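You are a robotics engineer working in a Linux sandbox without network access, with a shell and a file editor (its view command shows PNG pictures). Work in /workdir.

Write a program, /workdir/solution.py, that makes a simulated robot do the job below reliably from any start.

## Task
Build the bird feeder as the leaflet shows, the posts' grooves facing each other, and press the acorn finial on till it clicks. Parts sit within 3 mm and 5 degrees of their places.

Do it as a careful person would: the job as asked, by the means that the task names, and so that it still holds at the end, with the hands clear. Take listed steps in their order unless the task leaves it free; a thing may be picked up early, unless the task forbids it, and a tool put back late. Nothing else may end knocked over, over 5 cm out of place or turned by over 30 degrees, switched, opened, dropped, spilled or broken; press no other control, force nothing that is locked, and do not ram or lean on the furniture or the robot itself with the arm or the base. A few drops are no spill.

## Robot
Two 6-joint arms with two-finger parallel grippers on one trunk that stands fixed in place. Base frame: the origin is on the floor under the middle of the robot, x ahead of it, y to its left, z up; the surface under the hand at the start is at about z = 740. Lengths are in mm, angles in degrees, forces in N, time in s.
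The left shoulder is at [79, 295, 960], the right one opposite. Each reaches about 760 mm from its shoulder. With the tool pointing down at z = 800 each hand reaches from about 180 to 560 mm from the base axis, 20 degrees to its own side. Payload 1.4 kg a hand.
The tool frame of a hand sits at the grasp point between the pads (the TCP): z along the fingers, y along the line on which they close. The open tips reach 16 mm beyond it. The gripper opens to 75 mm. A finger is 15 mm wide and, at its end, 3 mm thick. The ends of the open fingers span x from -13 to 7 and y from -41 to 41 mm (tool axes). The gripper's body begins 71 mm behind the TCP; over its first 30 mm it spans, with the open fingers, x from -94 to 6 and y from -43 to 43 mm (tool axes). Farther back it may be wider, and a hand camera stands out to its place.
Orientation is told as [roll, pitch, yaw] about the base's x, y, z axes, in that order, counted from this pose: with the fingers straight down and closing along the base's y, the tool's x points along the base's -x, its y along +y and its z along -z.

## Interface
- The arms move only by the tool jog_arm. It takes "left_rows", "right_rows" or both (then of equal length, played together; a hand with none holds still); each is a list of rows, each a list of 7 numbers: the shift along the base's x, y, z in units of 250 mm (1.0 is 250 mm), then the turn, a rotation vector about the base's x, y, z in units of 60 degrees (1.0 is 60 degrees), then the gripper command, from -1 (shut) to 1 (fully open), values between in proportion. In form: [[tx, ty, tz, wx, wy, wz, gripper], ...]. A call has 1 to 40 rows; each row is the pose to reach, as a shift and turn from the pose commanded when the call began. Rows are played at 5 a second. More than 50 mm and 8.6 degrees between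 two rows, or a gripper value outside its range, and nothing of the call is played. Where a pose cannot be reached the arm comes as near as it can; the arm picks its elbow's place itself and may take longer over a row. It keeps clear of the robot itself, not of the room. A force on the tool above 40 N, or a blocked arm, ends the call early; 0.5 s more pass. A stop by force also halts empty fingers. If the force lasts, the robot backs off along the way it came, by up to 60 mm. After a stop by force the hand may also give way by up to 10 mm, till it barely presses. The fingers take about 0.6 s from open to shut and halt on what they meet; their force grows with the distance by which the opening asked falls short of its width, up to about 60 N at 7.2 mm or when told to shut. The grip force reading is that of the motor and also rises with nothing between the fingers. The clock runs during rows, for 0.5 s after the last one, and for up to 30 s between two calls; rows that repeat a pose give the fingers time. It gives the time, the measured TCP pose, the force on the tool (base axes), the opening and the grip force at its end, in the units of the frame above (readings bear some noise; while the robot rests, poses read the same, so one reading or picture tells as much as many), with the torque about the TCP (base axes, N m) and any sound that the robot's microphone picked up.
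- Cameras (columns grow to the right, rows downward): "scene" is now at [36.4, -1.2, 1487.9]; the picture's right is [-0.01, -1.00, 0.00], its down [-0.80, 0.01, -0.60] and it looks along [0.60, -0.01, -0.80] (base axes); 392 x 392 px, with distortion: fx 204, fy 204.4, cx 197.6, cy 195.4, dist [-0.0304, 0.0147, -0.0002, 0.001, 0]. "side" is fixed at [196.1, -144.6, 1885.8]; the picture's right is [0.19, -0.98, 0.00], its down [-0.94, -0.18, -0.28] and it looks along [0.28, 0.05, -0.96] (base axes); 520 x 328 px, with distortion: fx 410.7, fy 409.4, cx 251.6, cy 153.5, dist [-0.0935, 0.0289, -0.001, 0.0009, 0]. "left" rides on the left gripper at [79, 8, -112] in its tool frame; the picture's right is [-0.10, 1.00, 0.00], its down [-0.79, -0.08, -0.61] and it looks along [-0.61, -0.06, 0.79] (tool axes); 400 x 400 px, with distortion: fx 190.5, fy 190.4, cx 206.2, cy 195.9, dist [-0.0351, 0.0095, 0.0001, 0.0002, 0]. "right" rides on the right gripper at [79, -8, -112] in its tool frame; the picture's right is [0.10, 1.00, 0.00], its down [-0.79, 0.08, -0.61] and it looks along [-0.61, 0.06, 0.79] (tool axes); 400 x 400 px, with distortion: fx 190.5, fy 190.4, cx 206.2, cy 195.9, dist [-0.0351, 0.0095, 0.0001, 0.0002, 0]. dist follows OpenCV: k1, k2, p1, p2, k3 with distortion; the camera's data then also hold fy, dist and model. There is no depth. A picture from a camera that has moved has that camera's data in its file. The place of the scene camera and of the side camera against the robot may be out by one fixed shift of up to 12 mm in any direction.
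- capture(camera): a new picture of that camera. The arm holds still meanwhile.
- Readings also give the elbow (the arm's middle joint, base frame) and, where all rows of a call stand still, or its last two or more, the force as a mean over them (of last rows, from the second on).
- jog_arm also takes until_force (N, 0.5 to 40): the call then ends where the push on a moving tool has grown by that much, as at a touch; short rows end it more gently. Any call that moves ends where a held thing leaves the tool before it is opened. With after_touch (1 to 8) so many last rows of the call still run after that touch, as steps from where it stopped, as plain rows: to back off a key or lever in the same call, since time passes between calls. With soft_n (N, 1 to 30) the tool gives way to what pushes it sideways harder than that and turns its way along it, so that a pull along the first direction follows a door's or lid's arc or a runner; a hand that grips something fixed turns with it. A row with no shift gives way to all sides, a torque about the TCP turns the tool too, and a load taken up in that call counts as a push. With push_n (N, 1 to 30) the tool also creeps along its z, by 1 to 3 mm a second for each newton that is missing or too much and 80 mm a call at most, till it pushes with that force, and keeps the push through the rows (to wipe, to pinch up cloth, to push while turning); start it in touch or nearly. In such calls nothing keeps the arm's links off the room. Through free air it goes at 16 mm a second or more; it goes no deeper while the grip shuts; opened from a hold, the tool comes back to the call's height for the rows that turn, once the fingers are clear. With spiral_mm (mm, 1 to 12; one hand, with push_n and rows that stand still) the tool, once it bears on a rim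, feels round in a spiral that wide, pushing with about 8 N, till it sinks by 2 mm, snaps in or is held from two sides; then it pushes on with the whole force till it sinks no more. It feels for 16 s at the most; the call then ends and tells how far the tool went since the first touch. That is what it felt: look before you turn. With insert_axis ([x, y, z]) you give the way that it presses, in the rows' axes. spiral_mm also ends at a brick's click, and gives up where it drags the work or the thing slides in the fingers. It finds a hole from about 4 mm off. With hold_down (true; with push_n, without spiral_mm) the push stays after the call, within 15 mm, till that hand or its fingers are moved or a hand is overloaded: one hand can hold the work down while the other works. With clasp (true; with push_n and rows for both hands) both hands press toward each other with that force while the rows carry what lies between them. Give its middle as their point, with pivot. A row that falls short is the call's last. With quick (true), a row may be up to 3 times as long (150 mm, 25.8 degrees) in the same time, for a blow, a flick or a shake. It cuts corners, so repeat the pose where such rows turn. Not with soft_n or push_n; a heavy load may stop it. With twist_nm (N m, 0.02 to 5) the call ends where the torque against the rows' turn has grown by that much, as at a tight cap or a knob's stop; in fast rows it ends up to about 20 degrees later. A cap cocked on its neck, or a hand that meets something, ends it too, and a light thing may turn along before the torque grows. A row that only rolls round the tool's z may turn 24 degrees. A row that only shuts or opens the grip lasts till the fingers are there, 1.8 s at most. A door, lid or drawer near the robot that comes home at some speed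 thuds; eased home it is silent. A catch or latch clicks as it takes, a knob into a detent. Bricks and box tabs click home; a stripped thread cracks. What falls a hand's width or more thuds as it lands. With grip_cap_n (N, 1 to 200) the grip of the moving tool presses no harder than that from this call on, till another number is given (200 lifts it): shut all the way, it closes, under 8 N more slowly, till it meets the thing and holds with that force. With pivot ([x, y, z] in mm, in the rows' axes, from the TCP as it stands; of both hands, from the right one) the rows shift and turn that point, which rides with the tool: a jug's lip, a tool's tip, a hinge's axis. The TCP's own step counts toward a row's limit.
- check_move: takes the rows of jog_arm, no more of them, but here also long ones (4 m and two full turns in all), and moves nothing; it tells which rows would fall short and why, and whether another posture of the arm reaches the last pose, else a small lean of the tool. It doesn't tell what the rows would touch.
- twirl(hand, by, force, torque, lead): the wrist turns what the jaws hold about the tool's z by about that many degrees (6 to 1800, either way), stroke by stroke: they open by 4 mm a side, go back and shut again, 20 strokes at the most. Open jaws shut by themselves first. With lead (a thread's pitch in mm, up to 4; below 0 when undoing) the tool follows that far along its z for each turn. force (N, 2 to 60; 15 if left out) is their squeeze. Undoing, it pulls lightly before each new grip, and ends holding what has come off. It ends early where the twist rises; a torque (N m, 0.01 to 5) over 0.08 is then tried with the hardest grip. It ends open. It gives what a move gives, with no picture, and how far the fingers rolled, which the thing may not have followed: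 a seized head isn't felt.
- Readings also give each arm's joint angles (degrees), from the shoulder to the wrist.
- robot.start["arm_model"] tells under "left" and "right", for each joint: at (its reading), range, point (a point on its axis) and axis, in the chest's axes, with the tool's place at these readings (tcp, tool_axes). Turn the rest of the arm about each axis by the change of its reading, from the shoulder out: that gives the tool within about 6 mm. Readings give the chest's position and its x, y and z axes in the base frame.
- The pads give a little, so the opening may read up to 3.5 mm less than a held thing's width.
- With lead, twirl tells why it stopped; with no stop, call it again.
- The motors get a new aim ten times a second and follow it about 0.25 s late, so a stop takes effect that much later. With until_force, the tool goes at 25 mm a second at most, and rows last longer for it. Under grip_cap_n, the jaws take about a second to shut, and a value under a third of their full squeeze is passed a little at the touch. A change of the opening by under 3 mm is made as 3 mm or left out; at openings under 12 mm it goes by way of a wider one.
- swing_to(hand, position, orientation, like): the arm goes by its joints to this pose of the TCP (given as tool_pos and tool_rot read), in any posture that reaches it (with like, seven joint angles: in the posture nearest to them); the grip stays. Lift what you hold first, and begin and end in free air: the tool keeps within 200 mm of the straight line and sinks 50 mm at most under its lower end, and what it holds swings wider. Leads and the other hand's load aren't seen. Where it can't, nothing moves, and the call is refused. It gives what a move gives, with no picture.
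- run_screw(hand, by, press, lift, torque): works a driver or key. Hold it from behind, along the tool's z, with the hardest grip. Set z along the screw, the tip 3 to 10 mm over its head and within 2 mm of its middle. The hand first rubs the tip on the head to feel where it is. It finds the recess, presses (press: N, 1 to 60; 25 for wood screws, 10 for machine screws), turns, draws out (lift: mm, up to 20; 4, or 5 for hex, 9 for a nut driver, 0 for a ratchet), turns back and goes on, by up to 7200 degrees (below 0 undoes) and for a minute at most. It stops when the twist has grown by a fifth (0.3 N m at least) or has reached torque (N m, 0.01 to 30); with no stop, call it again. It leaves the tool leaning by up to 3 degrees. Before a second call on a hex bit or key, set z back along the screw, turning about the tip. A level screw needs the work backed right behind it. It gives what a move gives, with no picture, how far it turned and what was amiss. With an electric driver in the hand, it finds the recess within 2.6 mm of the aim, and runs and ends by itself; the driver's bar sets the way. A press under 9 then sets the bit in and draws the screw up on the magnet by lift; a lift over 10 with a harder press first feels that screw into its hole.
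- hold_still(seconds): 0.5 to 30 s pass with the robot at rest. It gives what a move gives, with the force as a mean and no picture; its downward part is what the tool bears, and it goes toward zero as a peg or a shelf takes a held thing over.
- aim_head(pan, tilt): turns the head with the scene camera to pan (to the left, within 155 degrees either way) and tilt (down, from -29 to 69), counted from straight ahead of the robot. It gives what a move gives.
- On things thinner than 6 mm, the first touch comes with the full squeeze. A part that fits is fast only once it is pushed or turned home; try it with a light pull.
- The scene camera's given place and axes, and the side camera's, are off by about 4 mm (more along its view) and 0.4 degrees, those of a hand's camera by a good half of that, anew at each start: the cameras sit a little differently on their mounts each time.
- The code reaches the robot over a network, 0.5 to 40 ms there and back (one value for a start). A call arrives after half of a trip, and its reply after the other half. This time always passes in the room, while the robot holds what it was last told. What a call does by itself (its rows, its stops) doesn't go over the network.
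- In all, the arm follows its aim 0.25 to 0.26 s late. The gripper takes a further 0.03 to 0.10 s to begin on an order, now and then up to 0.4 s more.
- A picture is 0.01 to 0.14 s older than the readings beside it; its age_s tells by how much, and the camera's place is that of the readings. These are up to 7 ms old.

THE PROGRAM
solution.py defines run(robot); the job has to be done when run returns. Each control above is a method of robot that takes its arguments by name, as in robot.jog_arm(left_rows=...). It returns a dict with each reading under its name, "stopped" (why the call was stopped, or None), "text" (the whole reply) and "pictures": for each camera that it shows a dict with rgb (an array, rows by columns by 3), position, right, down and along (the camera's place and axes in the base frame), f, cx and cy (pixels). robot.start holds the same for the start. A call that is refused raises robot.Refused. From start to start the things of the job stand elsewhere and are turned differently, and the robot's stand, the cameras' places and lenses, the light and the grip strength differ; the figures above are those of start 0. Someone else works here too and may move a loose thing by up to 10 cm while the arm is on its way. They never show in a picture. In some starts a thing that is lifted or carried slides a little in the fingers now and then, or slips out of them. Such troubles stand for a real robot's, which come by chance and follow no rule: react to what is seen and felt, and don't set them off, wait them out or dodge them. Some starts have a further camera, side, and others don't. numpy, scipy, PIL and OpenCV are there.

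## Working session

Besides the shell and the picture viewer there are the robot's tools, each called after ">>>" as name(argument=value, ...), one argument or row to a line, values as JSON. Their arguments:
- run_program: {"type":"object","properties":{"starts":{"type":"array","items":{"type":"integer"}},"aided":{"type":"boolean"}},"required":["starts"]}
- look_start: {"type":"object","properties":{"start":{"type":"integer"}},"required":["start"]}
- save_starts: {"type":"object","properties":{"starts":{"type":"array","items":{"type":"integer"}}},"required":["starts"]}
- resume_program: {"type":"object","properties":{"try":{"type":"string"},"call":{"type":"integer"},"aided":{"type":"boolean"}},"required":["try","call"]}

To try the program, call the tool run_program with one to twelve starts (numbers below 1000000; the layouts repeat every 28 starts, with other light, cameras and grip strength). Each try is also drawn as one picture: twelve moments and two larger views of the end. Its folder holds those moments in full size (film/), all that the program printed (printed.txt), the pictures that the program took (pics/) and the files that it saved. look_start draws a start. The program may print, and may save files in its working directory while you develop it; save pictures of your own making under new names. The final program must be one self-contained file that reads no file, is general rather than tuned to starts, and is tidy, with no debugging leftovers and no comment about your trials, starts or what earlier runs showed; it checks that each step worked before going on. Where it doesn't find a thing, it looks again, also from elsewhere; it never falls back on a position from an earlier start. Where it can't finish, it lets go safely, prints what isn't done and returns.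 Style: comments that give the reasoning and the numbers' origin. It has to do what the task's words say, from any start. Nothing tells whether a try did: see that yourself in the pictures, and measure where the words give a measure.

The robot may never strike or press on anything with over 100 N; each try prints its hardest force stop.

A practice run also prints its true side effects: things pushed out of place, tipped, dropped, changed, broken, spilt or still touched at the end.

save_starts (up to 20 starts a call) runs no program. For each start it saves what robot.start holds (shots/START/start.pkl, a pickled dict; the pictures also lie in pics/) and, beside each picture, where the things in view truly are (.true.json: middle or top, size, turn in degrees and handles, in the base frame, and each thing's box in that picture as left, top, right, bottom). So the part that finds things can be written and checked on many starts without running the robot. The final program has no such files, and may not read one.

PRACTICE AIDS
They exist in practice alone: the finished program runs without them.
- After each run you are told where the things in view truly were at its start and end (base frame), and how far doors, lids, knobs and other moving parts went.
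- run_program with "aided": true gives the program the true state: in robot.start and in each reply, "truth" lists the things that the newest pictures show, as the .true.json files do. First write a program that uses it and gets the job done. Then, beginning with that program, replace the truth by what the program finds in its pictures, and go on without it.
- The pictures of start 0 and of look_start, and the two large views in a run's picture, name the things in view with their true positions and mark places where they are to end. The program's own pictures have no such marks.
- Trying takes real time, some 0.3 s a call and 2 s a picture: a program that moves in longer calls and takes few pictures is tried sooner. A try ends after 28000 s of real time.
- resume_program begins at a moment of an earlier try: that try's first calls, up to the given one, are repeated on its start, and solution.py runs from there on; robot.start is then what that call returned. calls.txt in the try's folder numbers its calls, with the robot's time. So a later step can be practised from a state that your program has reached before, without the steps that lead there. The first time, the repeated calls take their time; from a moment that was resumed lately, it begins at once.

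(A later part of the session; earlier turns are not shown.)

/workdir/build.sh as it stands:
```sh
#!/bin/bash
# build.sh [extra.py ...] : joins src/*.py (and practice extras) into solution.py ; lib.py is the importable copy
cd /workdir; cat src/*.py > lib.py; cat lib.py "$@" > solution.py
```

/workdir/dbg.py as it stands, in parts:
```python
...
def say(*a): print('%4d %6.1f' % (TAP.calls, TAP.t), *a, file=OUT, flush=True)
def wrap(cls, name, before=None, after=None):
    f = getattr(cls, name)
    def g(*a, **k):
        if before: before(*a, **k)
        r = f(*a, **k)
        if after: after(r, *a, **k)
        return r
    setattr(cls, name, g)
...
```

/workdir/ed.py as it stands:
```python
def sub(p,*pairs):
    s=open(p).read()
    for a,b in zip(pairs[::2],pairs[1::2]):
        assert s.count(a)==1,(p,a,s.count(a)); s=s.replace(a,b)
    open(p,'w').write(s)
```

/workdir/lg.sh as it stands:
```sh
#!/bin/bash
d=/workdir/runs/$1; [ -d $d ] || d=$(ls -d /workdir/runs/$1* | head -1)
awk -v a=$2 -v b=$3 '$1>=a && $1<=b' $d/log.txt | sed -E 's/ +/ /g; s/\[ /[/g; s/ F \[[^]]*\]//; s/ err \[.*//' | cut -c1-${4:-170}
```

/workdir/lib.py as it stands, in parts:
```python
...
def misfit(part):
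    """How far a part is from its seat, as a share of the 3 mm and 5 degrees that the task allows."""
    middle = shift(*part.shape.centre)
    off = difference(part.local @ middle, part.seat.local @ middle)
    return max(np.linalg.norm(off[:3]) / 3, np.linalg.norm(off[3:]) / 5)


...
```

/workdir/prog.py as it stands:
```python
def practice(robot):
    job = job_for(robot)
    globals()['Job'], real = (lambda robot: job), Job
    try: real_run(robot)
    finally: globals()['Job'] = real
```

>>> run_program(
  starts=[10,11,12,13,16,17,18,19,20,22,27,5],
)

```text
start 10: the program ran to its end; ended at 72 s after 32 calls; force stops 0; side effects: none; picture: runs/022_start10/film.png
truly, at the start (base frame, mm): feeder base middle [318.0, 13.0, 758.0], turned -9.0 degrees; seed cone middle [512.0, -6.0, 758.0], turned -140.0 degrees; grooved post middle [559.0, 373.0, 813.0], turned -115.0 degrees; grooved post middle [533.0, 318.0, 813.0], turned -115.0 degrees; grooved post middle [508.0, 264.0, 813.0], turned -115.0 degrees; grooved post middle [482.0, 210.0, 813.0], turned -115.0 degrees; port wall middle [254.0, 350.0, 797.0], turned 17.0 degrees; window pane middle [290.0, 236.0, 797.0], turned 17.0 degrees; port wall middle [272.0, 293.0, 797.0], turned 17.0 degrees; window pane middle [308.0, 178.0, 797.0], turned 17.0 degrees; top frame middle [309.0, -399.0, 746.0], turned 4.0 degrees; feeder roof middle [537.0, -385.0, 787.0], turned 40.0 degrees; round cupola roof middle [581.0, -114.0, 749.0], turned -35.0 degrees; acorn finial middle [422.0, -134.0, 752.0], turned -150.0 degrees; panel rack middle [281.0, 264.0, 754.0], turned -73.0 degrees; post rack middle [520.0, 291.0, 753.0], turned -115.0 degrees
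truly, at the end (base frame, mm): feeder base middle [318.0, 13.0, 758.0], turned -9.0 degrees; seed cone middle [318.0, 13.0, 782.0], turned -130.0 degrees; grooved post middle [559.0, 373.0, 813.0], turned -115.0 degrees; grooved post middle [533.0, 318.0, 813.0], turned -115.0 degrees; grooved post middle [508.0, 264.0, 813.0], turned -115.0 degrees; grooved post middle [482.0, 210.0, 813.0], turned -115.0 degrees; port wall middle [254.0, 350.0, 797.0], turned 17.0 degrees; window pane middle [290.0, 236.0, 797.0], turned 17.0 degrees; port wall middle [272.0, 293.0, 797.0], turned 17.0 degrees; window pane middle [308.0, 178.0, 797.0], turned 17.0 degrees; top frame middle [309.0, -399.0, 746.0], turned 4.0 degrees; feeder roof middle [537.0, -385.0, 787.0], turned 40.0 degrees; round cupola roof middle [581.0, -114.0, 749.0], turned -35.0 degrees; acorn finial middle [422.0, -134.0, 752.0], turned -150.0 degrees; panel rack middle [281.0, 264.0, 754.0], turned -73.0 degrees; post rack middle [520.0, 291.0, 753.0], turned -115.0 degrees
le "solution.py", line 2452, in <lambda>
    wrap(Worker, 'verify', after=lambda r, w, arm, t: t.seat and t.seat.depth and say('  misfit %.2f' % misfit(t), 'RECOVER' * (misfit(t) > 0.8)))
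                                                                                                                   ~~~~~~~~~~^~~~~~~~~~~~~~~~~~~
TypeError: can't multiply sequence by non-int of type 'numpy.bool'

calls 32 pics 11 sim 72 real 79 cpu 9

start 11: the program ran to its end; ended at 74 s after 32 calls; force stops 0; side effects: none; picture: runs/022_start11/film.png
truly, at the start (base frame, mm): feeder base middle [417.0, 92.0, 758.0], turned 0.0 degrees; seed cone middle [595.0, -173.0, 758.0], turned 104.0 degrees; grooved post middle [558.0, 335.0, 813.0], turned -86.0 degrees; grooved post middle [562.0, 276.0, 813.0], turned -86.0 degrees; grooved post middle [566.0, 216.0, 813.0], turned -86.0 degrees; grooved post middle [570.0, 156.0, 813.0], turned -86.0 degrees; port wall middle [378.0, 411.0, 797.0], turned 5.0 degrees; window pane middle [387.0, 291.0, 797.0], turned 5.0 degrees; port wall middle [383.0, 351.0, 797.0], turned 5.0 degrees; window pane middle [392.0, 232.0, 797.0], turned 5.0 degrees; top frame middle [403.0, -225.0, 746.0], turned -178.0 degrees; feeder roof middle [598.0, -394.0, 787.0], turned -112.0 degrees; round cupola roof middle [632.0, -50.0, 749.0], turned -117.0 degrees; acorn finial middle [348.0, -82.0, 752.0], turned -138.0 degrees; panel rack middle [385.0, 321.0, 754.0], turned -85.0 degrees; post rack middle [564.0, 246.0, 753.0], turned -86.0 degrees
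truly, at the end (base frame, mm): feeder base middle [417.0, 92.0, 758.0], turned 0.0 degrees; seed cone middle [417.0, 92.0, 782.0], turned 127.0 degrees; grooved post middle [558.0, 335.0, 813.0], turned -86.0 degrees; grooved post middle [562.0, 276.0, 813.0], turned -86.0 degrees; grooved post middle [566.0, 216.0, 813.0], turned -86.0 degrees; grooved post middle [570.0, 156.0, 813.0], turned -86.0 degrees; port wall middle [378.0, 411.0, 797.0], turned 5.0 degrees; window pane middle [387.0, 291.0, 797.0], turned 5.0 degrees; port wall middle [383.0, 351.0, 797.0], turned 5.0 degrees; window pane middle [392.0, 232.0, 797.0], turned 5.0 degrees; top frame middle [403.0, -225.0, 746.0], turned -178.0 degrees; feeder roof middle [598.0, -394.0, 787.0], turned -112.0 degrees; round cupola roof middle [632.0, -50.0, 749.0], turned -117.0 degrees; acorn finial middle [348.0, -82.0, 752.0], turned -138.0 degrees; panel rack middle [385.0, 321.0, 754.0], turned -85.0 degrees
le "solution.py", line 2452, in <lambda>
    wrap(Worker, 'verify', after=lambda r, w, arm, t: t.seat and t.seat.depth and say('  misfit %.2f' % misfit(t), 'RECOVER' * (misfit(t) > 0.8)))
                                                                                                                   ~~~~~~~~~~^~~~~~~~~~~~~~~~~~~
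TypeError: can't multiply sequence by non-int of type 'numpy.bool'

calls 32 pics 11 sim 74 real 82 cpu 9

start 12: the program ran to its end; ended at 73 s after 32 calls; force stops 0; side effects: none; picture: runs/022_start12/film.png
truly, at the start (base frame, mm): feeder base middle [427.0, -13.0, 758.0], turned 171.0 degrees; seed cone middle [456.0, -168.0, 758.0], turned 56.0 degrees; grooved post middle [626.0, 323.0, 813.0], turned -100.0 degrees; grooved post middle [615.0, 264.0, 813.0], turned -100.0 degrees; grooved post middle [605.0, 205.0, 813.0], turned -100.0 degrees; grooved post middle [594.0, 146.0, 813.0], turned -100.0 degrees; port wall middle [435.0, 323.0, 797.0], turned 5.0 degrees; window pane middle [445.0, 203.0, 797.0], turned 5.0 degrees; port wall middle [440.0, 263.0, 797.0], turned 5.0 degrees; window pane middle [449.0, 143.0, 797.0], turned 5.0 degrees; top frame middle [370.0, -383.0, 746.0], turned 171.0 degrees; feeder roof middle [551.0, -382.0, 787.0], turned -1.0 degrees; round cupola roof middle [643.0, -74.0, 749.0], turned -99.0 degrees; acorn finial middle [413.0, -249.0, 752.0], turned 169.0 degrees; panel rack middle [442.0, 233.0, 754.0], turned -85.0 degrees
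truly, at the end (base frame, mm): feeder base middle [427.0, -13.0, 758.0], turned 171.0 degrees; seed cone middle [426.0, -14.0, 782.0], turned 65.0 degrees; grooved post middle [626.0, 323.0, 813.0], turned -100.0 degrees; grooved post middle [615.0, 264.0, 813.0], turned -100.0 degrees; grooved post middle [605.0, 205.0, 813.0], turned -100.0 degrees; grooved post middle [594.0, 146.0, 813.0], turned -100.0 degrees; port wall middle [435.0, 323.0, 797.0], turned 5.0 degrees; window pane middle [445.0, 203.0, 797.0], turned 5.0 degrees; port wall middle [440.0, 263.0, 797.0], turned 5.0 degrees; window pane middle [449.0, 143.0, 797.0], turned 5.0 degrees; top frame middle [370.0, -383.0, 746.0], turned 171.0 degrees; feeder roof middle [551.0, -382.0, 787.0], turned -1.0 degrees; round cupola roof middle [643.0, -74.0, 749.0], turned -99.0 degrees; acorn finial middle [413.0, -249.0, 752.0], turned 169.0 degrees; panel rack middle [442.0, 233.0, 754.0], turned -85.0 degrees
le "solution.py", line 2452, in <lambda>
    wrap(Worker, 'verify', after=lambda r, w, arm, t: t.seat and t.seat.depth and say('  misfit %.2f' % misfit(t), 'RECOVER' * (misfit(t) > 0.8)))
                                                                                                                   ~~~~~~~~~~^~~~~~~~~~~~~~~~~~~
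TypeError: can't multiply sequence by non-int of type 'numpy.bool'

calls 32 pics 11 sim 73 real 82 cpu 10

start 13: the program ran to its end; ended at 99 s after 46 calls; force stops 0; side effects: none; picture: runs/022_start13/film.png
truly, at the start (base frame, mm): feeder base middle [420.0, 55.0, 758.0], turned -94.0 degrees; seed cone middle [431.0, -114.0, 758.0], turned 23.0 degrees; grooved post middle [502.0, 382.0, 813.0], turned -96.0 degrees; grooved post middle [495.0, 322.0, 813.0], turned -96.0 degrees; grooved post middle [489.0, 263.0, 813.0], turned -96.0 degrees; grooved post middle [483.0, 203.0, 813.0], turned -96.0 degrees; port wall middle [363.0, 380.0, 797.0], turned 2.0 degrees; window pane middle [366.0, 260.0, 797.0], turned 2.0 degrees; port wall middle [365.0, 320.0, 797.0], turned 2.0 degrees; window pane middle [368.0, 200.0, 797.0], turned 2.0 degrees; top frame middle [291.0, -259.0, 746.0], turned 157.0 degrees; feeder roof middle [605.0, -315.0, 787.0], turned 96.0 degrees; round cupola roof middle [216.0, -61.0, 749.0], turned 63.0 degrees; acorn finial middle [236.0, 138.0, 752.0], turned -99.0 degrees; panel rack middle [366.0, 290.0, 754.0], turned -88.0 degrees; post rack middle [492.0, 292.0, 753.0], turned -96.0 degrees
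truly, at the end (base frame, mm): feeder base middle [420.0, 55.0, 758.0], turned -94.0 degrees; seed cone middle [420.0, 55.0, 782.0], turned 61.0 degrees; grooved post middle [502.0, 382.0, 813.0], turned -96.0 degrees; grooved post middle [495.0, 322.0, 813.0], turned -96.0 degrees; grooved post middle [489.0, 263.0, 813.0], turned -96.0 degrees; grooved post middle [483.0, 203.0, 813.0], turned -96.0 degrees; port wall middle [363.0, 380.0, 797.0], turned 2.0 degrees; window pane middle [366.0, 260.0, 797.0], turned 2.0 degrees; port wall middle [365.0, 320.0, 797.0], turned 2.0 degrees; window pane middle [368.0, 200.0, 797.0], turned 2.0 degrees; top frame middle [291.0, -259.0, 746.0], turned 157.0 degrees; feeder roof middle [605.0, -315.0, 787.0], turned 96.0 degrees; round cupola roof middle [216.0, -61.0, 749.0], turned 63.0 degrees; acorn finial middle [236.0, 138.0, 752.0], turned -99.0 degrees; panel rack middle [366.0, 290.0, 754.0], turned -88.0 degrees; post rack middle [492.0, 292.0, 753.0], turned -96.0 degrees
23 the cone is not where it was
le "solution.py", line 2452, in <lambda>
    wrap(Worker, 'verify', after=lambda r, w, arm, t: t.seat and t.seat.depth and say('  misfit %.2f' % misfit(t), 'RECOVER' * (misfit(t) > 0.8)))
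                                                                                                                   ~~~~~~~~~~^~~~~~~~~~~~~~~~~~~
TypeError: can't multiply sequence by non-int of type 'numpy.bool'

calls 46 pics 15 sim 99 real 99 cpu 12

start 16: the program ran to its end; ended at 63 s after 31 calls; force stops 0; side effects: none; picture: runs/022_start16/film.png
truly, at the start (base frame, mm): feeder base middle [499.0, 26.0, 758.0], turned -73.0 degrees; seed cone middle [660.0, 130.0, 758.0], turned 72.0 degrees; grooved post middle [616.0, 441.0, 813.0], turned -86.0 degrees; grooved post middle [620.0, 381.0, 813.0], turned -86.0 degrees; grooved post middle [625.0, 321.0, 813.0], turned -86.0 degrees; grooved post middle [629.0, 261.0, 813.0], turned -86.0 degrees; port wall middle [480.0, 452.0, 797.0], turned -5.0 degrees; window pane middle [469.0, 333.0, 797.0], turned -5.0 degrees; port wall middle [474.0, 392.0, 797.0], turned -5.0 degrees; window pane middle [463.0, 273.0, 797.0], turned -5.0 degrees; top frame middle [389.0, -362.0, 746.0], turned 97.0 degrees; feeder roof middle [675.0, -320.0, 787.0], turned -6.0 degrees; round cupola roof middle [350.0, -164.0, 749.0], turned -149.0 degrees; acorn finial middle [456.0, -231.0, 752.0], turned -154.0 degrees; panel rack middle [472.0, 362.0, 754.0], turned -95.0 degrees
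truly, at the end (base frame, mm): feeder base middle [499.0, 26.0, 758.0], turned -73.0 degrees; seed cone middle [499.0, 27.0, 782.0], turned 57.0 degrees; grooved post middle [616.0, 441.0, 813.0], turned -86.0 degrees; grooved post middle [620.0, 381.0, 813.0], turned -86.0 degrees; grooved post middle [625.0, 321.0, 813.0], turned -86.0 degrees; grooved post middle [629.0, 261.0, 813.0], turned -86.0 degrees; port wall middle [480.0, 452.0, 797.0], turned -5.0 degrees; window pane middle [469.0, 333.0, 797.0], turned -5.0 degrees; port wall middle [474.0, 392.0, 797.0], turned -5.0 degrees; window pane middle [463.0, 273.0, 797.0], turned -5.0 degrees; top frame middle [389.0, -362.0, 746.0], turned 97.0 degrees; feeder roof middle [675.0, -320.0, 787.0], turned -6.0 degrees; round cupola roof middle [350.0, -164.0, 749.0], turned -149.0 degrees; acorn finial middle [456.0, -231.0, 752.0], turned -154.0 degrees; panel rack middle [472.0, 362.0, 754.0], turned -95.0 degrees
le "solution.py", line 2452, in <lambda>
    wrap(Worker, 'verify', after=lambda r, w, arm, t: t.seat and t.seat.depth and say('  misfit %.2f' % misfit(t), 'RECOVER' * (misfit(t) > 0.8)))
                                                                                                                   ~~~~~~~~~~^~~~~~~~~~~~~~~~~~~
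TypeError: can't multiply sequence by non-int of type 'numpy.bool'

calls 31 pics 11 sim 63 real 68 cpu 9

start 17: the program ran to its end; ended at 73 s after 32 calls; force stops 0; side effects: none; picture: runs/022_start17/film.png
truly, at the start (base frame, mm): feeder base middle [485.0, -4.0, 758.0], turned -90.0 degrees; seed cone middle [659.0, -206.0, 758.0], turned 84.0 degrees; grooved post middle [515.0, 389.0, 813.0], turned -77.0 degrees; grooved post middle [528.0, 331.0, 813.0], turned -77.0 degrees; grooved post middle [541.0, 272.0, 813.0], turned -77.0 degrees; grooved post middle [555.0, 214.0, 813.0], turned -77.0 degrees; port wall middle [389.0, 318.0, 797.0], turned -8.0 degrees; window pane middle [372.0, 199.0, 797.0], turned -8.0 degrees; port wall middle [380.0, 258.0, 797.0], turned -8.0 degrees; window pane middle [364.0, 139.0, 797.0], turned -8.0 degrees; top frame middle [357.0, -291.0, 746.0], turned 6.0 degrees; feeder roof middle [526.0, -368.0, 787.0], turned -87.0 degrees; round cupola roof middle [329.0, 19.0, 749.0], turned 115.0 degrees; acorn finial middle [471.0, -160.0, 752.0], turned -103.0 degrees; panel rack middle [376.0, 228.0, 754.0], turned -98.0 degrees; post rack middle [535.0, 301.0, 753.0], turned -77.0 degrees
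truly, at the end (base frame, mm): feeder base middle [485.0, -4.0, 758.0], turned -90.0 degrees; seed cone middle [485.0, -4.0, 782.0], turned 130.0 degrees; grooved post middle [515.0, 389.0, 813.0], turned -77.0 degrees; grooved post middle [528.0, 331.0, 813.0], turned -77.0 degrees; grooved post middle [541.0, 272.0, 813.0], turned -77.0 degrees; grooved post middle [555.0, 214.0, 813.0], turned -77.0 degrees; port wall middle [389.0, 318.0, 797.0], turned -8.0 degrees; window pane middle [372.0, 199.0, 797.0], turned -8.0 degrees; port wall middle [380.0, 258.0, 797.0], turned -8.0 degrees; window pane middle [364.0, 139.0, 797.0], turned -8.0 degrees; top frame middle [357.0, -291.0, 746.0], turned 6.0 degrees; feeder roof middle [526.0, -368.0, 787.0], turned -87.0 degrees; round cupola roof middle [329.0, 19.0, 749.0], turned 115.0 degrees; acorn finial middle [471.0, -160.0, 752.0], turned -103.0 degrees; panel rack middle [376.0, 228.0, 754.0], turned -98.0 degrees
le "solution.py", line 2452, in <lambda>
    wrap(Worker, 'verify', after=lambda r, w, arm, t: t.seat and t.seat.depth and say('  misfit %.2f' % misfit(t), 'RECOVER' * (misfit(t) > 0.8)))
                                                                                                                   ~~~~~~~~~~^~~~~~~~~~~~~~~~~~~
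TypeError: can't multiply sequence by non-int of type 'numpy.bool'

calls 32 pics 11 sim 73 real 79 cpu 9

start 18: the program ran to its end; ended at 75 s after 32 calls; force stops 0; side effects: none; picture: runs/022_start18/film.png
truly, at the start (base frame, mm): feeder base middle [457.0, -24.0, 758.0], turned 113.0 degrees; seed cone middle [467.0, -255.0, 758.0], turned -96.0 degrees; grooved post middle [606.0, 338.0, 813.0], turned -89.0 degrees; grooved post middle [607.0, 278.0, 813.0], turned -89.0 degrees; grooved post middle [609.0, 218.0, 813.0], turned -89.0 degrees; grooved post middle [610.0, 158.0, 813.0], turned -89.0 degrees; port wall middle [369.0, 324.0, 797.0], turned 24.0 degrees; window pane middle [419.0, 215.0, 797.0], turned 24.0 degrees; port wall middle [394.0, 269.0, 797.0], turned 24.0 degrees; window pane middle [444.0, 160.0, 797.0], turned 24.0 degrees; top frame middle [347.0, -396.0, 746.0], turned -73.0 degrees; feeder roof middle [551.0, -436.0, 787.0], turned 78.0 degrees; round cupola roof middle [550.0, -214.0, 749.0], turned 120.0 degrees; acorn finial middle [343.0, -242.0, 752.0], turned 140.0 degrees; panel rack middle [407.0, 242.0, 754.0], turned -66.0 degrees; post rack middle [608.0, 248.0, 753.0], turned -89.0 degrees
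truly, at the end (base frame, mm): feeder base middle [457.0, -24.0, 758.0], turned 113.0 degrees; seed cone middle [456.0, -24.0, 782.0], turned -64.0 degrees; grooved post middle [606.0, 338.0, 813.0], turned -89.0 degrees; grooved post middle [607.0, 278.0, 813.0], turned -89.0 degrees; grooved post middle [609.0, 218.0, 813.0], turned -89.0 degrees; grooved post middle [610.0, 158.0, 813.0], turned -89.0 degrees; port wall middle [369.0, 324.0, 797.0], turned 24.0 degrees; window pane middle [419.0, 215.0, 797.0], turned 24.0 degrees; port wall middle [394.0, 269.0, 797.0], turned 24.0 degrees; window pane middle [444.0, 160.0, 797.0], turned 24.0 degrees; top frame middle [347.0, -396.0, 746.0], turned -73.0 degrees; feeder roof middle [551.0, -436.0, 787.0], turned 78.0 degrees; round cupola roof middle [550.0, -214.0, 749.0], turned 120.0 degrees; acorn finial middle [343.0, -242.0, 752.0], turned 140.0 degrees; panel rack middle [407.0, 242.0, 754.0], turned -66.0 degrees
le "solution.py", line 2452, in <lambda>
    wrap(Worker, 'verify', after=lambda r, w, arm, t: t.seat and t.seat.depth and say('  misfit %.2f' % misfit(t), 'RECOVER' * (misfit(t) > 0.8)))
                                                                                                                   ~~~~~~~~~~^~~~~~~~~~~~~~~~~~~
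TypeError: can't multiply sequence by non-int of type 'numpy.bool'

calls 32 pics 11 sim 75 real 82 cpu 9

start 19: the program ran to its end; ended at 65 s after 31 calls; force stops 0; side effects: none; picture: runs/022_start19/film.png
truly, at the start (base frame, mm): feeder base middle [400.0, -40.0, 758.0], turned 76.0 degrees; seed cone middle [558.0, 64.0, 758.0], turned -74.0 degrees; grooved post middle [569.0, 403.0, 813.0], turned -72.0 degrees; grooved post middle [587.0, 346.0, 813.0], turned -72.0 degrees; grooved post middle [606.0, 289.0, 813.0], turned -72.0 degrees; grooved post middle [624.0, 232.0, 813.0], turned -72.0 degrees; port wall middle [409.0, 325.0, 797.0], turned -4.0 degrees; window pane middle [400.0, 205.0, 797.0], turned -4.0 degrees; port wall middle [405.0, 265.0, 797.0], turned -4.0 degrees; window pane middle [396.0, 145.0, 797.0], turned -4.0 degrees; top frame middle [385.0, -416.0, 746.0], turned 0.0 degrees; feeder roof middle [569.0, -341.0, 787.0], turned -71.0 degrees; round cupola roof middle [610.0, -65.0, 749.0], turned 54.0 degrees; acorn finial middle [322.0, -197.0, 752.0], turned 22.0 degrees; panel rack middle [402.0, 235.0, 754.0], turned -94.0 degrees; post rack middle [596.0, 318.0, 753.0], turned -72.0 degrees
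truly, at the end (base frame, mm): feeder base middle [400.0, -40.0, 758.0], turned 76.0 degrees; seed cone middle [400.0, -40.0, 782.0], turned -129.0 degrees; grooved post middle [569.0, 403.0, 813.0], turned -72.0 degrees; grooved post middle [587.0, 346.0, 813.0], turned -72.0 degrees; grooved post middle [606.0, 289.0, 813.0], turned -72.0 degrees; grooved post middle [624.0, 232.0, 813.0], turned -72.0 degrees; port wall middle [409.0, 325.0, 797.0], turned -4.0 degrees; window pane middle [400.0, 205.0, 797.0], turned -4.0 degrees; port wall middle [405.0, 265.0, 797.0], turned -4.0 degrees; window pane middle [396.0, 145.0, 797.0], turned -4.0 degrees; top frame middle [385.0, -416.0, 746.0], turned 0.0 degrees; feeder roof middle [569.0, -341.0, 787.0], turned -71.0 degrees; round cupola roof middle [610.0, -65.0, 749.0], turned 54.0 degrees; acorn finial middle [322.0, -197.0, 752.0], turned 22.0 degrees; panel rack middle [402.0, 235.0, 754.0], turned -94.0 degrees
le "solution.py", line 2452, in <lambda>
    wrap(Worker, 'verify', after=lambda r, w, arm, t: t.seat and t.seat.depth and say('  misfit %.2f' % misfit(t), 'RECOVER' * (misfit(t) > 0.8)))
                                                                                                                   ~~~~~~~~~~^~~~~~~~~~~~~~~~~~~
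TypeError: can't multiply sequence by non-int of type 'numpy.bool'

calls 31 pics 11 sim 65 real 76 cpu 9

start 20: the program ran to its end; ended at 79 s after 34 calls; force stops 0; side effects: none; picture: runs/022_start20/film.png
truly, at the start (base frame, mm): feeder base middle [477.0, -29.0, 758.0], turned 98.0 degrees; seed cone middle [287.0, -245.0, 758.0], turned -152.0 degrees; grooved post middle [515.0, 312.0, 813.0], turned -84.0 degrees; grooved post middle [522.0, 253.0, 813.0], turned -84.0 degrees; grooved post middle [528.0, 193.0, 813.0], turned -84.0 degrees; grooved post middle [535.0, 134.0, 813.0], turned -84.0 degrees; port wall middle [296.0, 326.0, 797.0], turned 6.0 degrees; window pane middle [309.0, 207.0, 797.0], turned 6.0 degrees; port wall middle [302.0, 266.0, 797.0], turned 6.0 degrees; window pane middle [316.0, 147.0, 797.0], turned 6.0 degrees; top frame middle [427.0, -429.0, 746.0], turned 20.0 degrees; feeder roof middle [657.0, -358.0, 787.0], turned 161.0 degrees; round cupola roof middle [283.0, 21.0, 749.0], turned -167.0 degrees; acorn finial middle [456.0, -202.0, 752.0], turned -51.0 degrees; panel rack middle [306.0, 236.0, 754.0], turned -84.0 degrees; post rack middle [525.0, 223.0, 753.0], turned -84.0 degrees
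truly, at the end (base frame, mm): feeder base middle [477.0, -29.0, 758.0], turned 98.0 degrees; seed cone middle [477.0, -30.0, 782.0], turned -94.0 degrees; grooved post middle [515.0, 312.0, 813.0], turned -84.0 degrees; grooved post middle [522.0, 253.0, 813.0], turned -84.0 degrees; grooved post middle [528.0, 193.0, 813.0], turned -84.0 degrees; grooved post middle [535.0, 134.0, 813.0], turned -84.0 degrees; port wall middle [296.0, 326.0, 797.0], turned 6.0 degrees; window pane middle [309.0, 207.0, 797.0], turned 6.0 degrees; port wall middle [302.0, 266.0, 797.0], turned 6.0 degrees; window pane middle [316.0, 147.0, 797.0], turned 6.0 degrees; top frame middle [427.0, -429.0, 746.0], turned 20.0 degrees; feeder roof middle [657.0, -358.0, 787.0], turned 161.0 degrees; round cupola roof middle [283.0, 21.0, 749.0], turned -167.0 degrees; acorn finial middle [456.0, -202.0, 752.0], turned -51.0 degrees; panel rack middle [306.0, 236.0, 754.0], turned -84.0 degrees
le "solution.py", line 2452, in <lambda>
    wrap(Worker, 'verify', after=lambda r, w, arm, t: t.seat and t.seat.depth and say('  misfit %.2f' % misfit(t), 'RECOVER' * (misfit(t) > 0.8)))
                                                                                                                   ~~~~~~~~~~^~~~~~~~~~~~~~~~~~~
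TypeError: can't multiply sequence by non-int of type 'numpy.bool'

calls 34 pics 11 sim 79 real 86 cpu 10

start 22: the program ran to its end; ended at 75 s after 32 calls; force stops 0; side effects: none; picture: runs/022_start22/film.png
truly, at the start (base frame, mm): feeder base middle [559.0, -67.0, 758.0], turned -94.0 degrees; seed cone middle [367.0, -186.0, 758.0], turned 100.0 degrees; grooved post middle [566.0, 259.0, 813.0], turned -93.0 degrees; grooved post middle [563.0, 199.0, 813.0], turned -93.0 degrees; grooved post middle [560.0, 139.0, 813.0], turned -93.0 degrees; grooved post middle [557.0, 79.0, 813.0], turned -93.0 degrees; port wall middle [413.0, 341.0, 797.0], turned -3.0 degrees; window pane middle [407.0, 222.0, 797.0], turned -3.0 degrees; port wall middle [410.0, 282.0, 797.0], turned -3.0 degrees; window pane middle [404.0, 162.0, 797.0], turned -3.0 degrees; top frame middle [420.0, -390.0, 746.0], turned -75.0 degrees; feeder roof middle [637.0, -499.0, 787.0], turned 140.0 degrees; round cupola roof middle [457.0, -235.0, 749.0], turned 14.0 degrees; acorn finial middle [391.0, -117.0, 752.0], turned -50.0 degrees; panel rack middle [409.0, 252.0, 754.0], turned -93.0 degrees; post rack middle [561.0, 169.0, 753.0], turned -93.0 degrees
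truly, at the end (base frame, mm): feeder base middle [559.0, -67.0, 758.0], turned -94.0 degrees; seed cone middle [559.0, -67.0, 782.0], turned 115.0 degrees; grooved post middle [566.0, 259.0, 813.0], turned -93.0 degrees; grooved post middle [563.0, 199.0, 813.0], turned -93.0 degrees; grooved post middle [560.0, 139.0, 813.0], turned -93.0 degrees; grooved post middle [557.0, 79.0, 813.0], turned -93.0 degrees; port wall middle [413.0, 341.0, 797.0], turned -3.0 degrees; window pane middle [407.0, 222.0, 797.0], turned -3.0 degrees; port wall middle [410.0, 282.0, 797.0], turned -3.0 degrees; window pane middle [404.0, 162.0, 797.0], turned -3.0 degrees; top frame middle [420.0, -390.0, 746.0], turned -75.0 degrees; feeder roof middle [637.0, -499.0, 787.0], turned 140.0 degrees; round cupola roof middle [457.0, -235.0, 749.0], turned 14.0 degrees; acorn finial middle [391.0, -117.0, 752.0], turned -50.0 degrees; panel rack middle [409.0, 252.0, 754.0], turned -93.0 degrees
le "solution.py", line 2452, in <lambda>
    wrap(Worker, 'verify', after=lambda r, w, arm, t: t.seat and t.seat.depth and say('  misfit %.2f' % misfit(t), 'RECOVER' * (misfit(t) > 0.8)))
                                                                                                                   ~~~~~~~~~~^~~~~~~~~~~~~~~~~~~
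TypeError: can't multiply sequence by non-int of type 'numpy.bool'

calls 32 pics 11 sim 75 real 83 cpu 10

start 27: the program ran to its end; ended at 76 s after 36 calls; force stops 0; side effects: none; picture: runs/022_start27/film.png
truly, at the start (base frame, mm): feeder base middle [490.0, -89.0, 758.0], turned -78.0 degrees; seed cone middle [396.0, -335.0, 758.0], turned -178.0 degrees; grooved post middle [712.0, 188.0, 813.0], turned -106.0 degrees; grooved post middle [696.0, 130.0, 813.0], turned -106.0 degrees; grooved post middle [680.0, 72.0, 813.0], turned -106.0 degrees; grooved post middle [663.0, 14.0, 813.0], turned -106.0 degrees; port wall middle [445.0, 266.0, 797.0], turned 24.0 degrees; window pane middle [495.0, 157.0, 797.0], turned 24.0 degrees; port wall middle [470.0, 211.0, 797.0], turned 24.0 degrees; window pane middle [519.0, 102.0, 797.0], turned 24.0 degrees; top frame middle [423.0, -468.0, 746.0], turned 110.0 degrees; feeder roof middle [632.0, -377.0, 787.0], turned -63.0 degrees; round cupola roof middle [439.0, -252.0, 749.0], turned -172.0 degrees; acorn finial middle [717.0, -121.0, 752.0], turned -93.0 degrees; panel rack middle [482.0, 184.0, 754.0], turned -66.0 degrees
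truly, at the end (base frame, mm): feeder base middle [490.0, -89.0, 758.0], turned -78.0 degrees; seed cone middle [490.0, -89.0, 782.0], turned -156.0 degrees; grooved post middle [712.0, 188.0, 813.0], turned -106.0 degrees; grooved post middle [696.0, 130.0, 813.0], turned -106.0 degrees; grooved post middle [680.0, 72.0, 813.0], turned -106.0 degrees; grooved post middle [663.0, 14.0, 813.0], turned -106.0 degrees; port wall middle [445.0, 266.0, 797.0], turned 24.0 degrees; window pane middle [495.0, 157.0, 797.0], turned 24.0 degrees; port wall middle [470.0, 211.0, 797.0], turned 24.0 degrees; window pane middle [519.0, 102.0, 797.0], turned 24.0 degrees; top frame middle [423.0, -468.0, 746.0], turned 110.0 degrees; feeder roof middle [632.0, -377.0, 787.0], turned -63.0 degrees; round cupola roof middle [439.0, -252.0, 749.0], turned -172.0 degrees; acorn finial middle [717.0, -121.0, 752.0], turned -93.0 degrees
le "solution.py", line 2452, in <lambda>
    wrap(Worker, 'verify', after=lambda r, w, arm, t: t.seat and t.seat.depth and say('  misfit %.2f' % misfit(t), 'RECOVER' * (misfit(t) > 0.8)))
                                                                                                                   ~~~~~~~~~~^~~~~~~~~~~~~~~~~~~
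TypeError: can't multiply sequence by non-int of type 'numpy.bool'

calls 36 pics 11 sim 76 real 83 cpu 10

start 5: the program ran to its end; ended at 77 s after 32 calls; force stops 0; side effects: none; picture: runs/022_start5/film.png
truly, at the start (base frame, mm): feeder base middle [409.0, -7.0, 758.0], turned -152.0 degrees; seed cone middle [509.0, -185.0, 758.0], turned 19.0 degrees; grooved post middle [634.0, 346.0, 813.0], turned -87.0 degrees; grooved post middle [638.0, 286.0, 813.0], turned -87.0 degrees; grooved post middle [641.0, 226.0, 813.0], turned -87.0 degrees; grooved post middle [645.0, 166.0, 813.0], turned -87.0 degrees; port wall middle [466.0, 406.0, 797.0], turned -4.0 degrees; window pane middle [457.0, 286.0, 797.0], turned -4.0 degrees; port wall middle [461.0, 346.0, 797.0], turned -4.0 degrees; window pane middle [453.0, 226.0, 797.0], turned -4.0 degrees; top frame middle [347.0, -341.0, 746.0], turned 179.0 degrees; feeder roof middle [562.0, -425.0, 787.0], turned -88.0 degrees; round cupola roof middle [604.0, -55.0, 749.0], turned -92.0 degrees; acorn finial middle [566.0, -273.0, 752.0], turned 94.0 degrees; panel rack middle [459.0, 316.0, 754.0], turned -94.0 degrees; post rack middle [640.0, 256.0, 753.0], turned -87.0 degrees
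truly, at the end (base frame, mm): feeder base middle [409.0, -7.0, 758.0], turned -152.0 degrees; seed cone middle [409.0, -7.0, 782.0], turned 38.0 degrees; grooved post middle [634.0, 346.0, 813.0], turned -87.0 degrees; grooved post middle [638.0, 286.0, 813.0], turned -87.0 degrees; grooved post middle [641.0, 226.0, 813.0], turned -87.0 degrees; grooved post middle [645.0, 166.0, 813.0], turned -87.0 degrees; port wall middle [466.0, 406.0, 797.0], turned -4.0 degrees; window pane middle [457.0, 286.0, 797.0], turned -4.0 degrees; port wall middle [461.0, 346.0, 797.0], turned -4.0 degrees; window pane middle [453.0, 226.0, 797.0], turned -4.0 degrees; top frame middle [347.0, -341.0, 746.0], turned 179.0 degrees; feeder roof middle [562.0, -425.0, 787.0], turned -88.0 degrees; round cupola roof middle [604.0, -55.0, 749.0], turned -92.0 degrees; acorn finial middle [566.0, -273.0, 752.0], turned 94.0 degrees; panel rack middle [459.0, 316.0, 754.0], turned -94.0 degrees
le "solution.py", line 2452, in <lambda>
    wrap(Worker, 'verify', after=lambda r, w, arm, t: t.seat and t.seat.depth and say('  misfit %.2f' % misfit(t), 'RECOVER' * (misfit(t) > 0.8)))
                                                                                                                   ~~~~~~~~~~^~~~~~~~~~~~~~~~~~~
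TypeError: can't multiply sequence by non-int of type 'numpy.bool'

calls 32 pics 11 sim 77 real 85 cpu 10
```

```bash
cd /workdir && python3 - <<'E'
from ed import sub
sub('dbg.py','''        if before: before(*a, **k)
        r = f(*a, **k)
        if after: after(r, *a, **k)
''','''        if before: safe(before, *a, **k)
        r = f(*a, **k)
        if after: safe(after, r, *a, **k)
''','''def wrap(cls''','''def safe(f, *a, **k):
    try: f(*a, **k)
    except Exception as e: say('HOOK Error', repr(e))
def wrap(cls''',"'RECOVER' * (misfit(t) > 0.8)","'RECOVER' * int(misfit(t) > 0.8)")
E
./build.sh dbg.py prog.py; ./lg.sh 022_start13 17 36 150 | grep -v "pic "; rm -rf runs/022_start*/ck_*; wc -l /tmp/plan2.txt; grep FAILED /tmp/plan2.txt | sed -E 's/\|(pos|wal|pan|con|fra|roo|cup) [lr][0-9]+\|/|/g; s/\|(pos|wal|pan|con|fra|roo|cup) [lr][0-9]+\|/|/g'| cut -c1-200
```

```text
 17 47.9 confirm cone True 233/0.97/0.72/3 
 18 49.7 line r miss [0.7 -0.2 0.7] 
 19 49.7 confirm cone True 261/0.97/0.73/0 
 20 51.2 line r miss [1.6 0.3 0.1] 
 21 52.7 grip 0 gap 46.8 
 22 54.5 line r miss [1.9 1. 1.9] 
 22 54.5 SEAT cone [420.4 55.6 763.9]
 23 56.0 !! stopped in row 4 (right hand): the held thing left the tool; the commanded pose is now the measured one ['stopped in row 4 (right hand): t
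 23 56.0 TROUBLE the cone is not where it was
 23 56.0 RECOVER cone 0
 24 57.5 grip 66.0 gap 65.9 
 25 59.9 line r miss [-1.2 -0.6 -0.1] 
 25 59.9 RELOCATE cone
 26 64.2 travel r [207.9 -501.6 1011.8] q [-54.5 7.1 90.2 83.1 0. -0.4]
 27 64.2 find cone True 0.77 [428.7 -103.1 758. ] -0
 28 70.2 travel r [415.2 -128. 848.4] q [20. 22.2 109.5 30.1 27.5 56.3]
 29 70.2 find cone True 1.19 [428.7 -102.6 758. ] -1
 29 70.2 PICK cone right tilt 20 [428.7 -102.6 758. ]
 30 74.1 travel r [407.9 -109.5 798.7] q [28.9 29.2 111. 18.3 -1.3 -9.4]
 31 74.1 confirm cone True 229/0.99/0.74/1 
 32 75.9 line r miss [0.5 -0.7 2.2] 
 33 75.9 confirm cone True 262/0.97/0.74/1 
 34 77.4 line r miss [0.6 0.4 0.9] 
 35 78.9 grip 0 gap 46.0 
 36 80.7 line r miss [0.8 0.6 2.2] 
 36 80.7 SEAT cone [419.8 56. 763.9]
23 /tmp/plan2.txt
1020 20s con r19|MOVED base [489. -39.]|DRAG r9 -50,0,14 1.9>1.1|pos l29|pan l29|FAILED no hand can bring the cupola to its place
```

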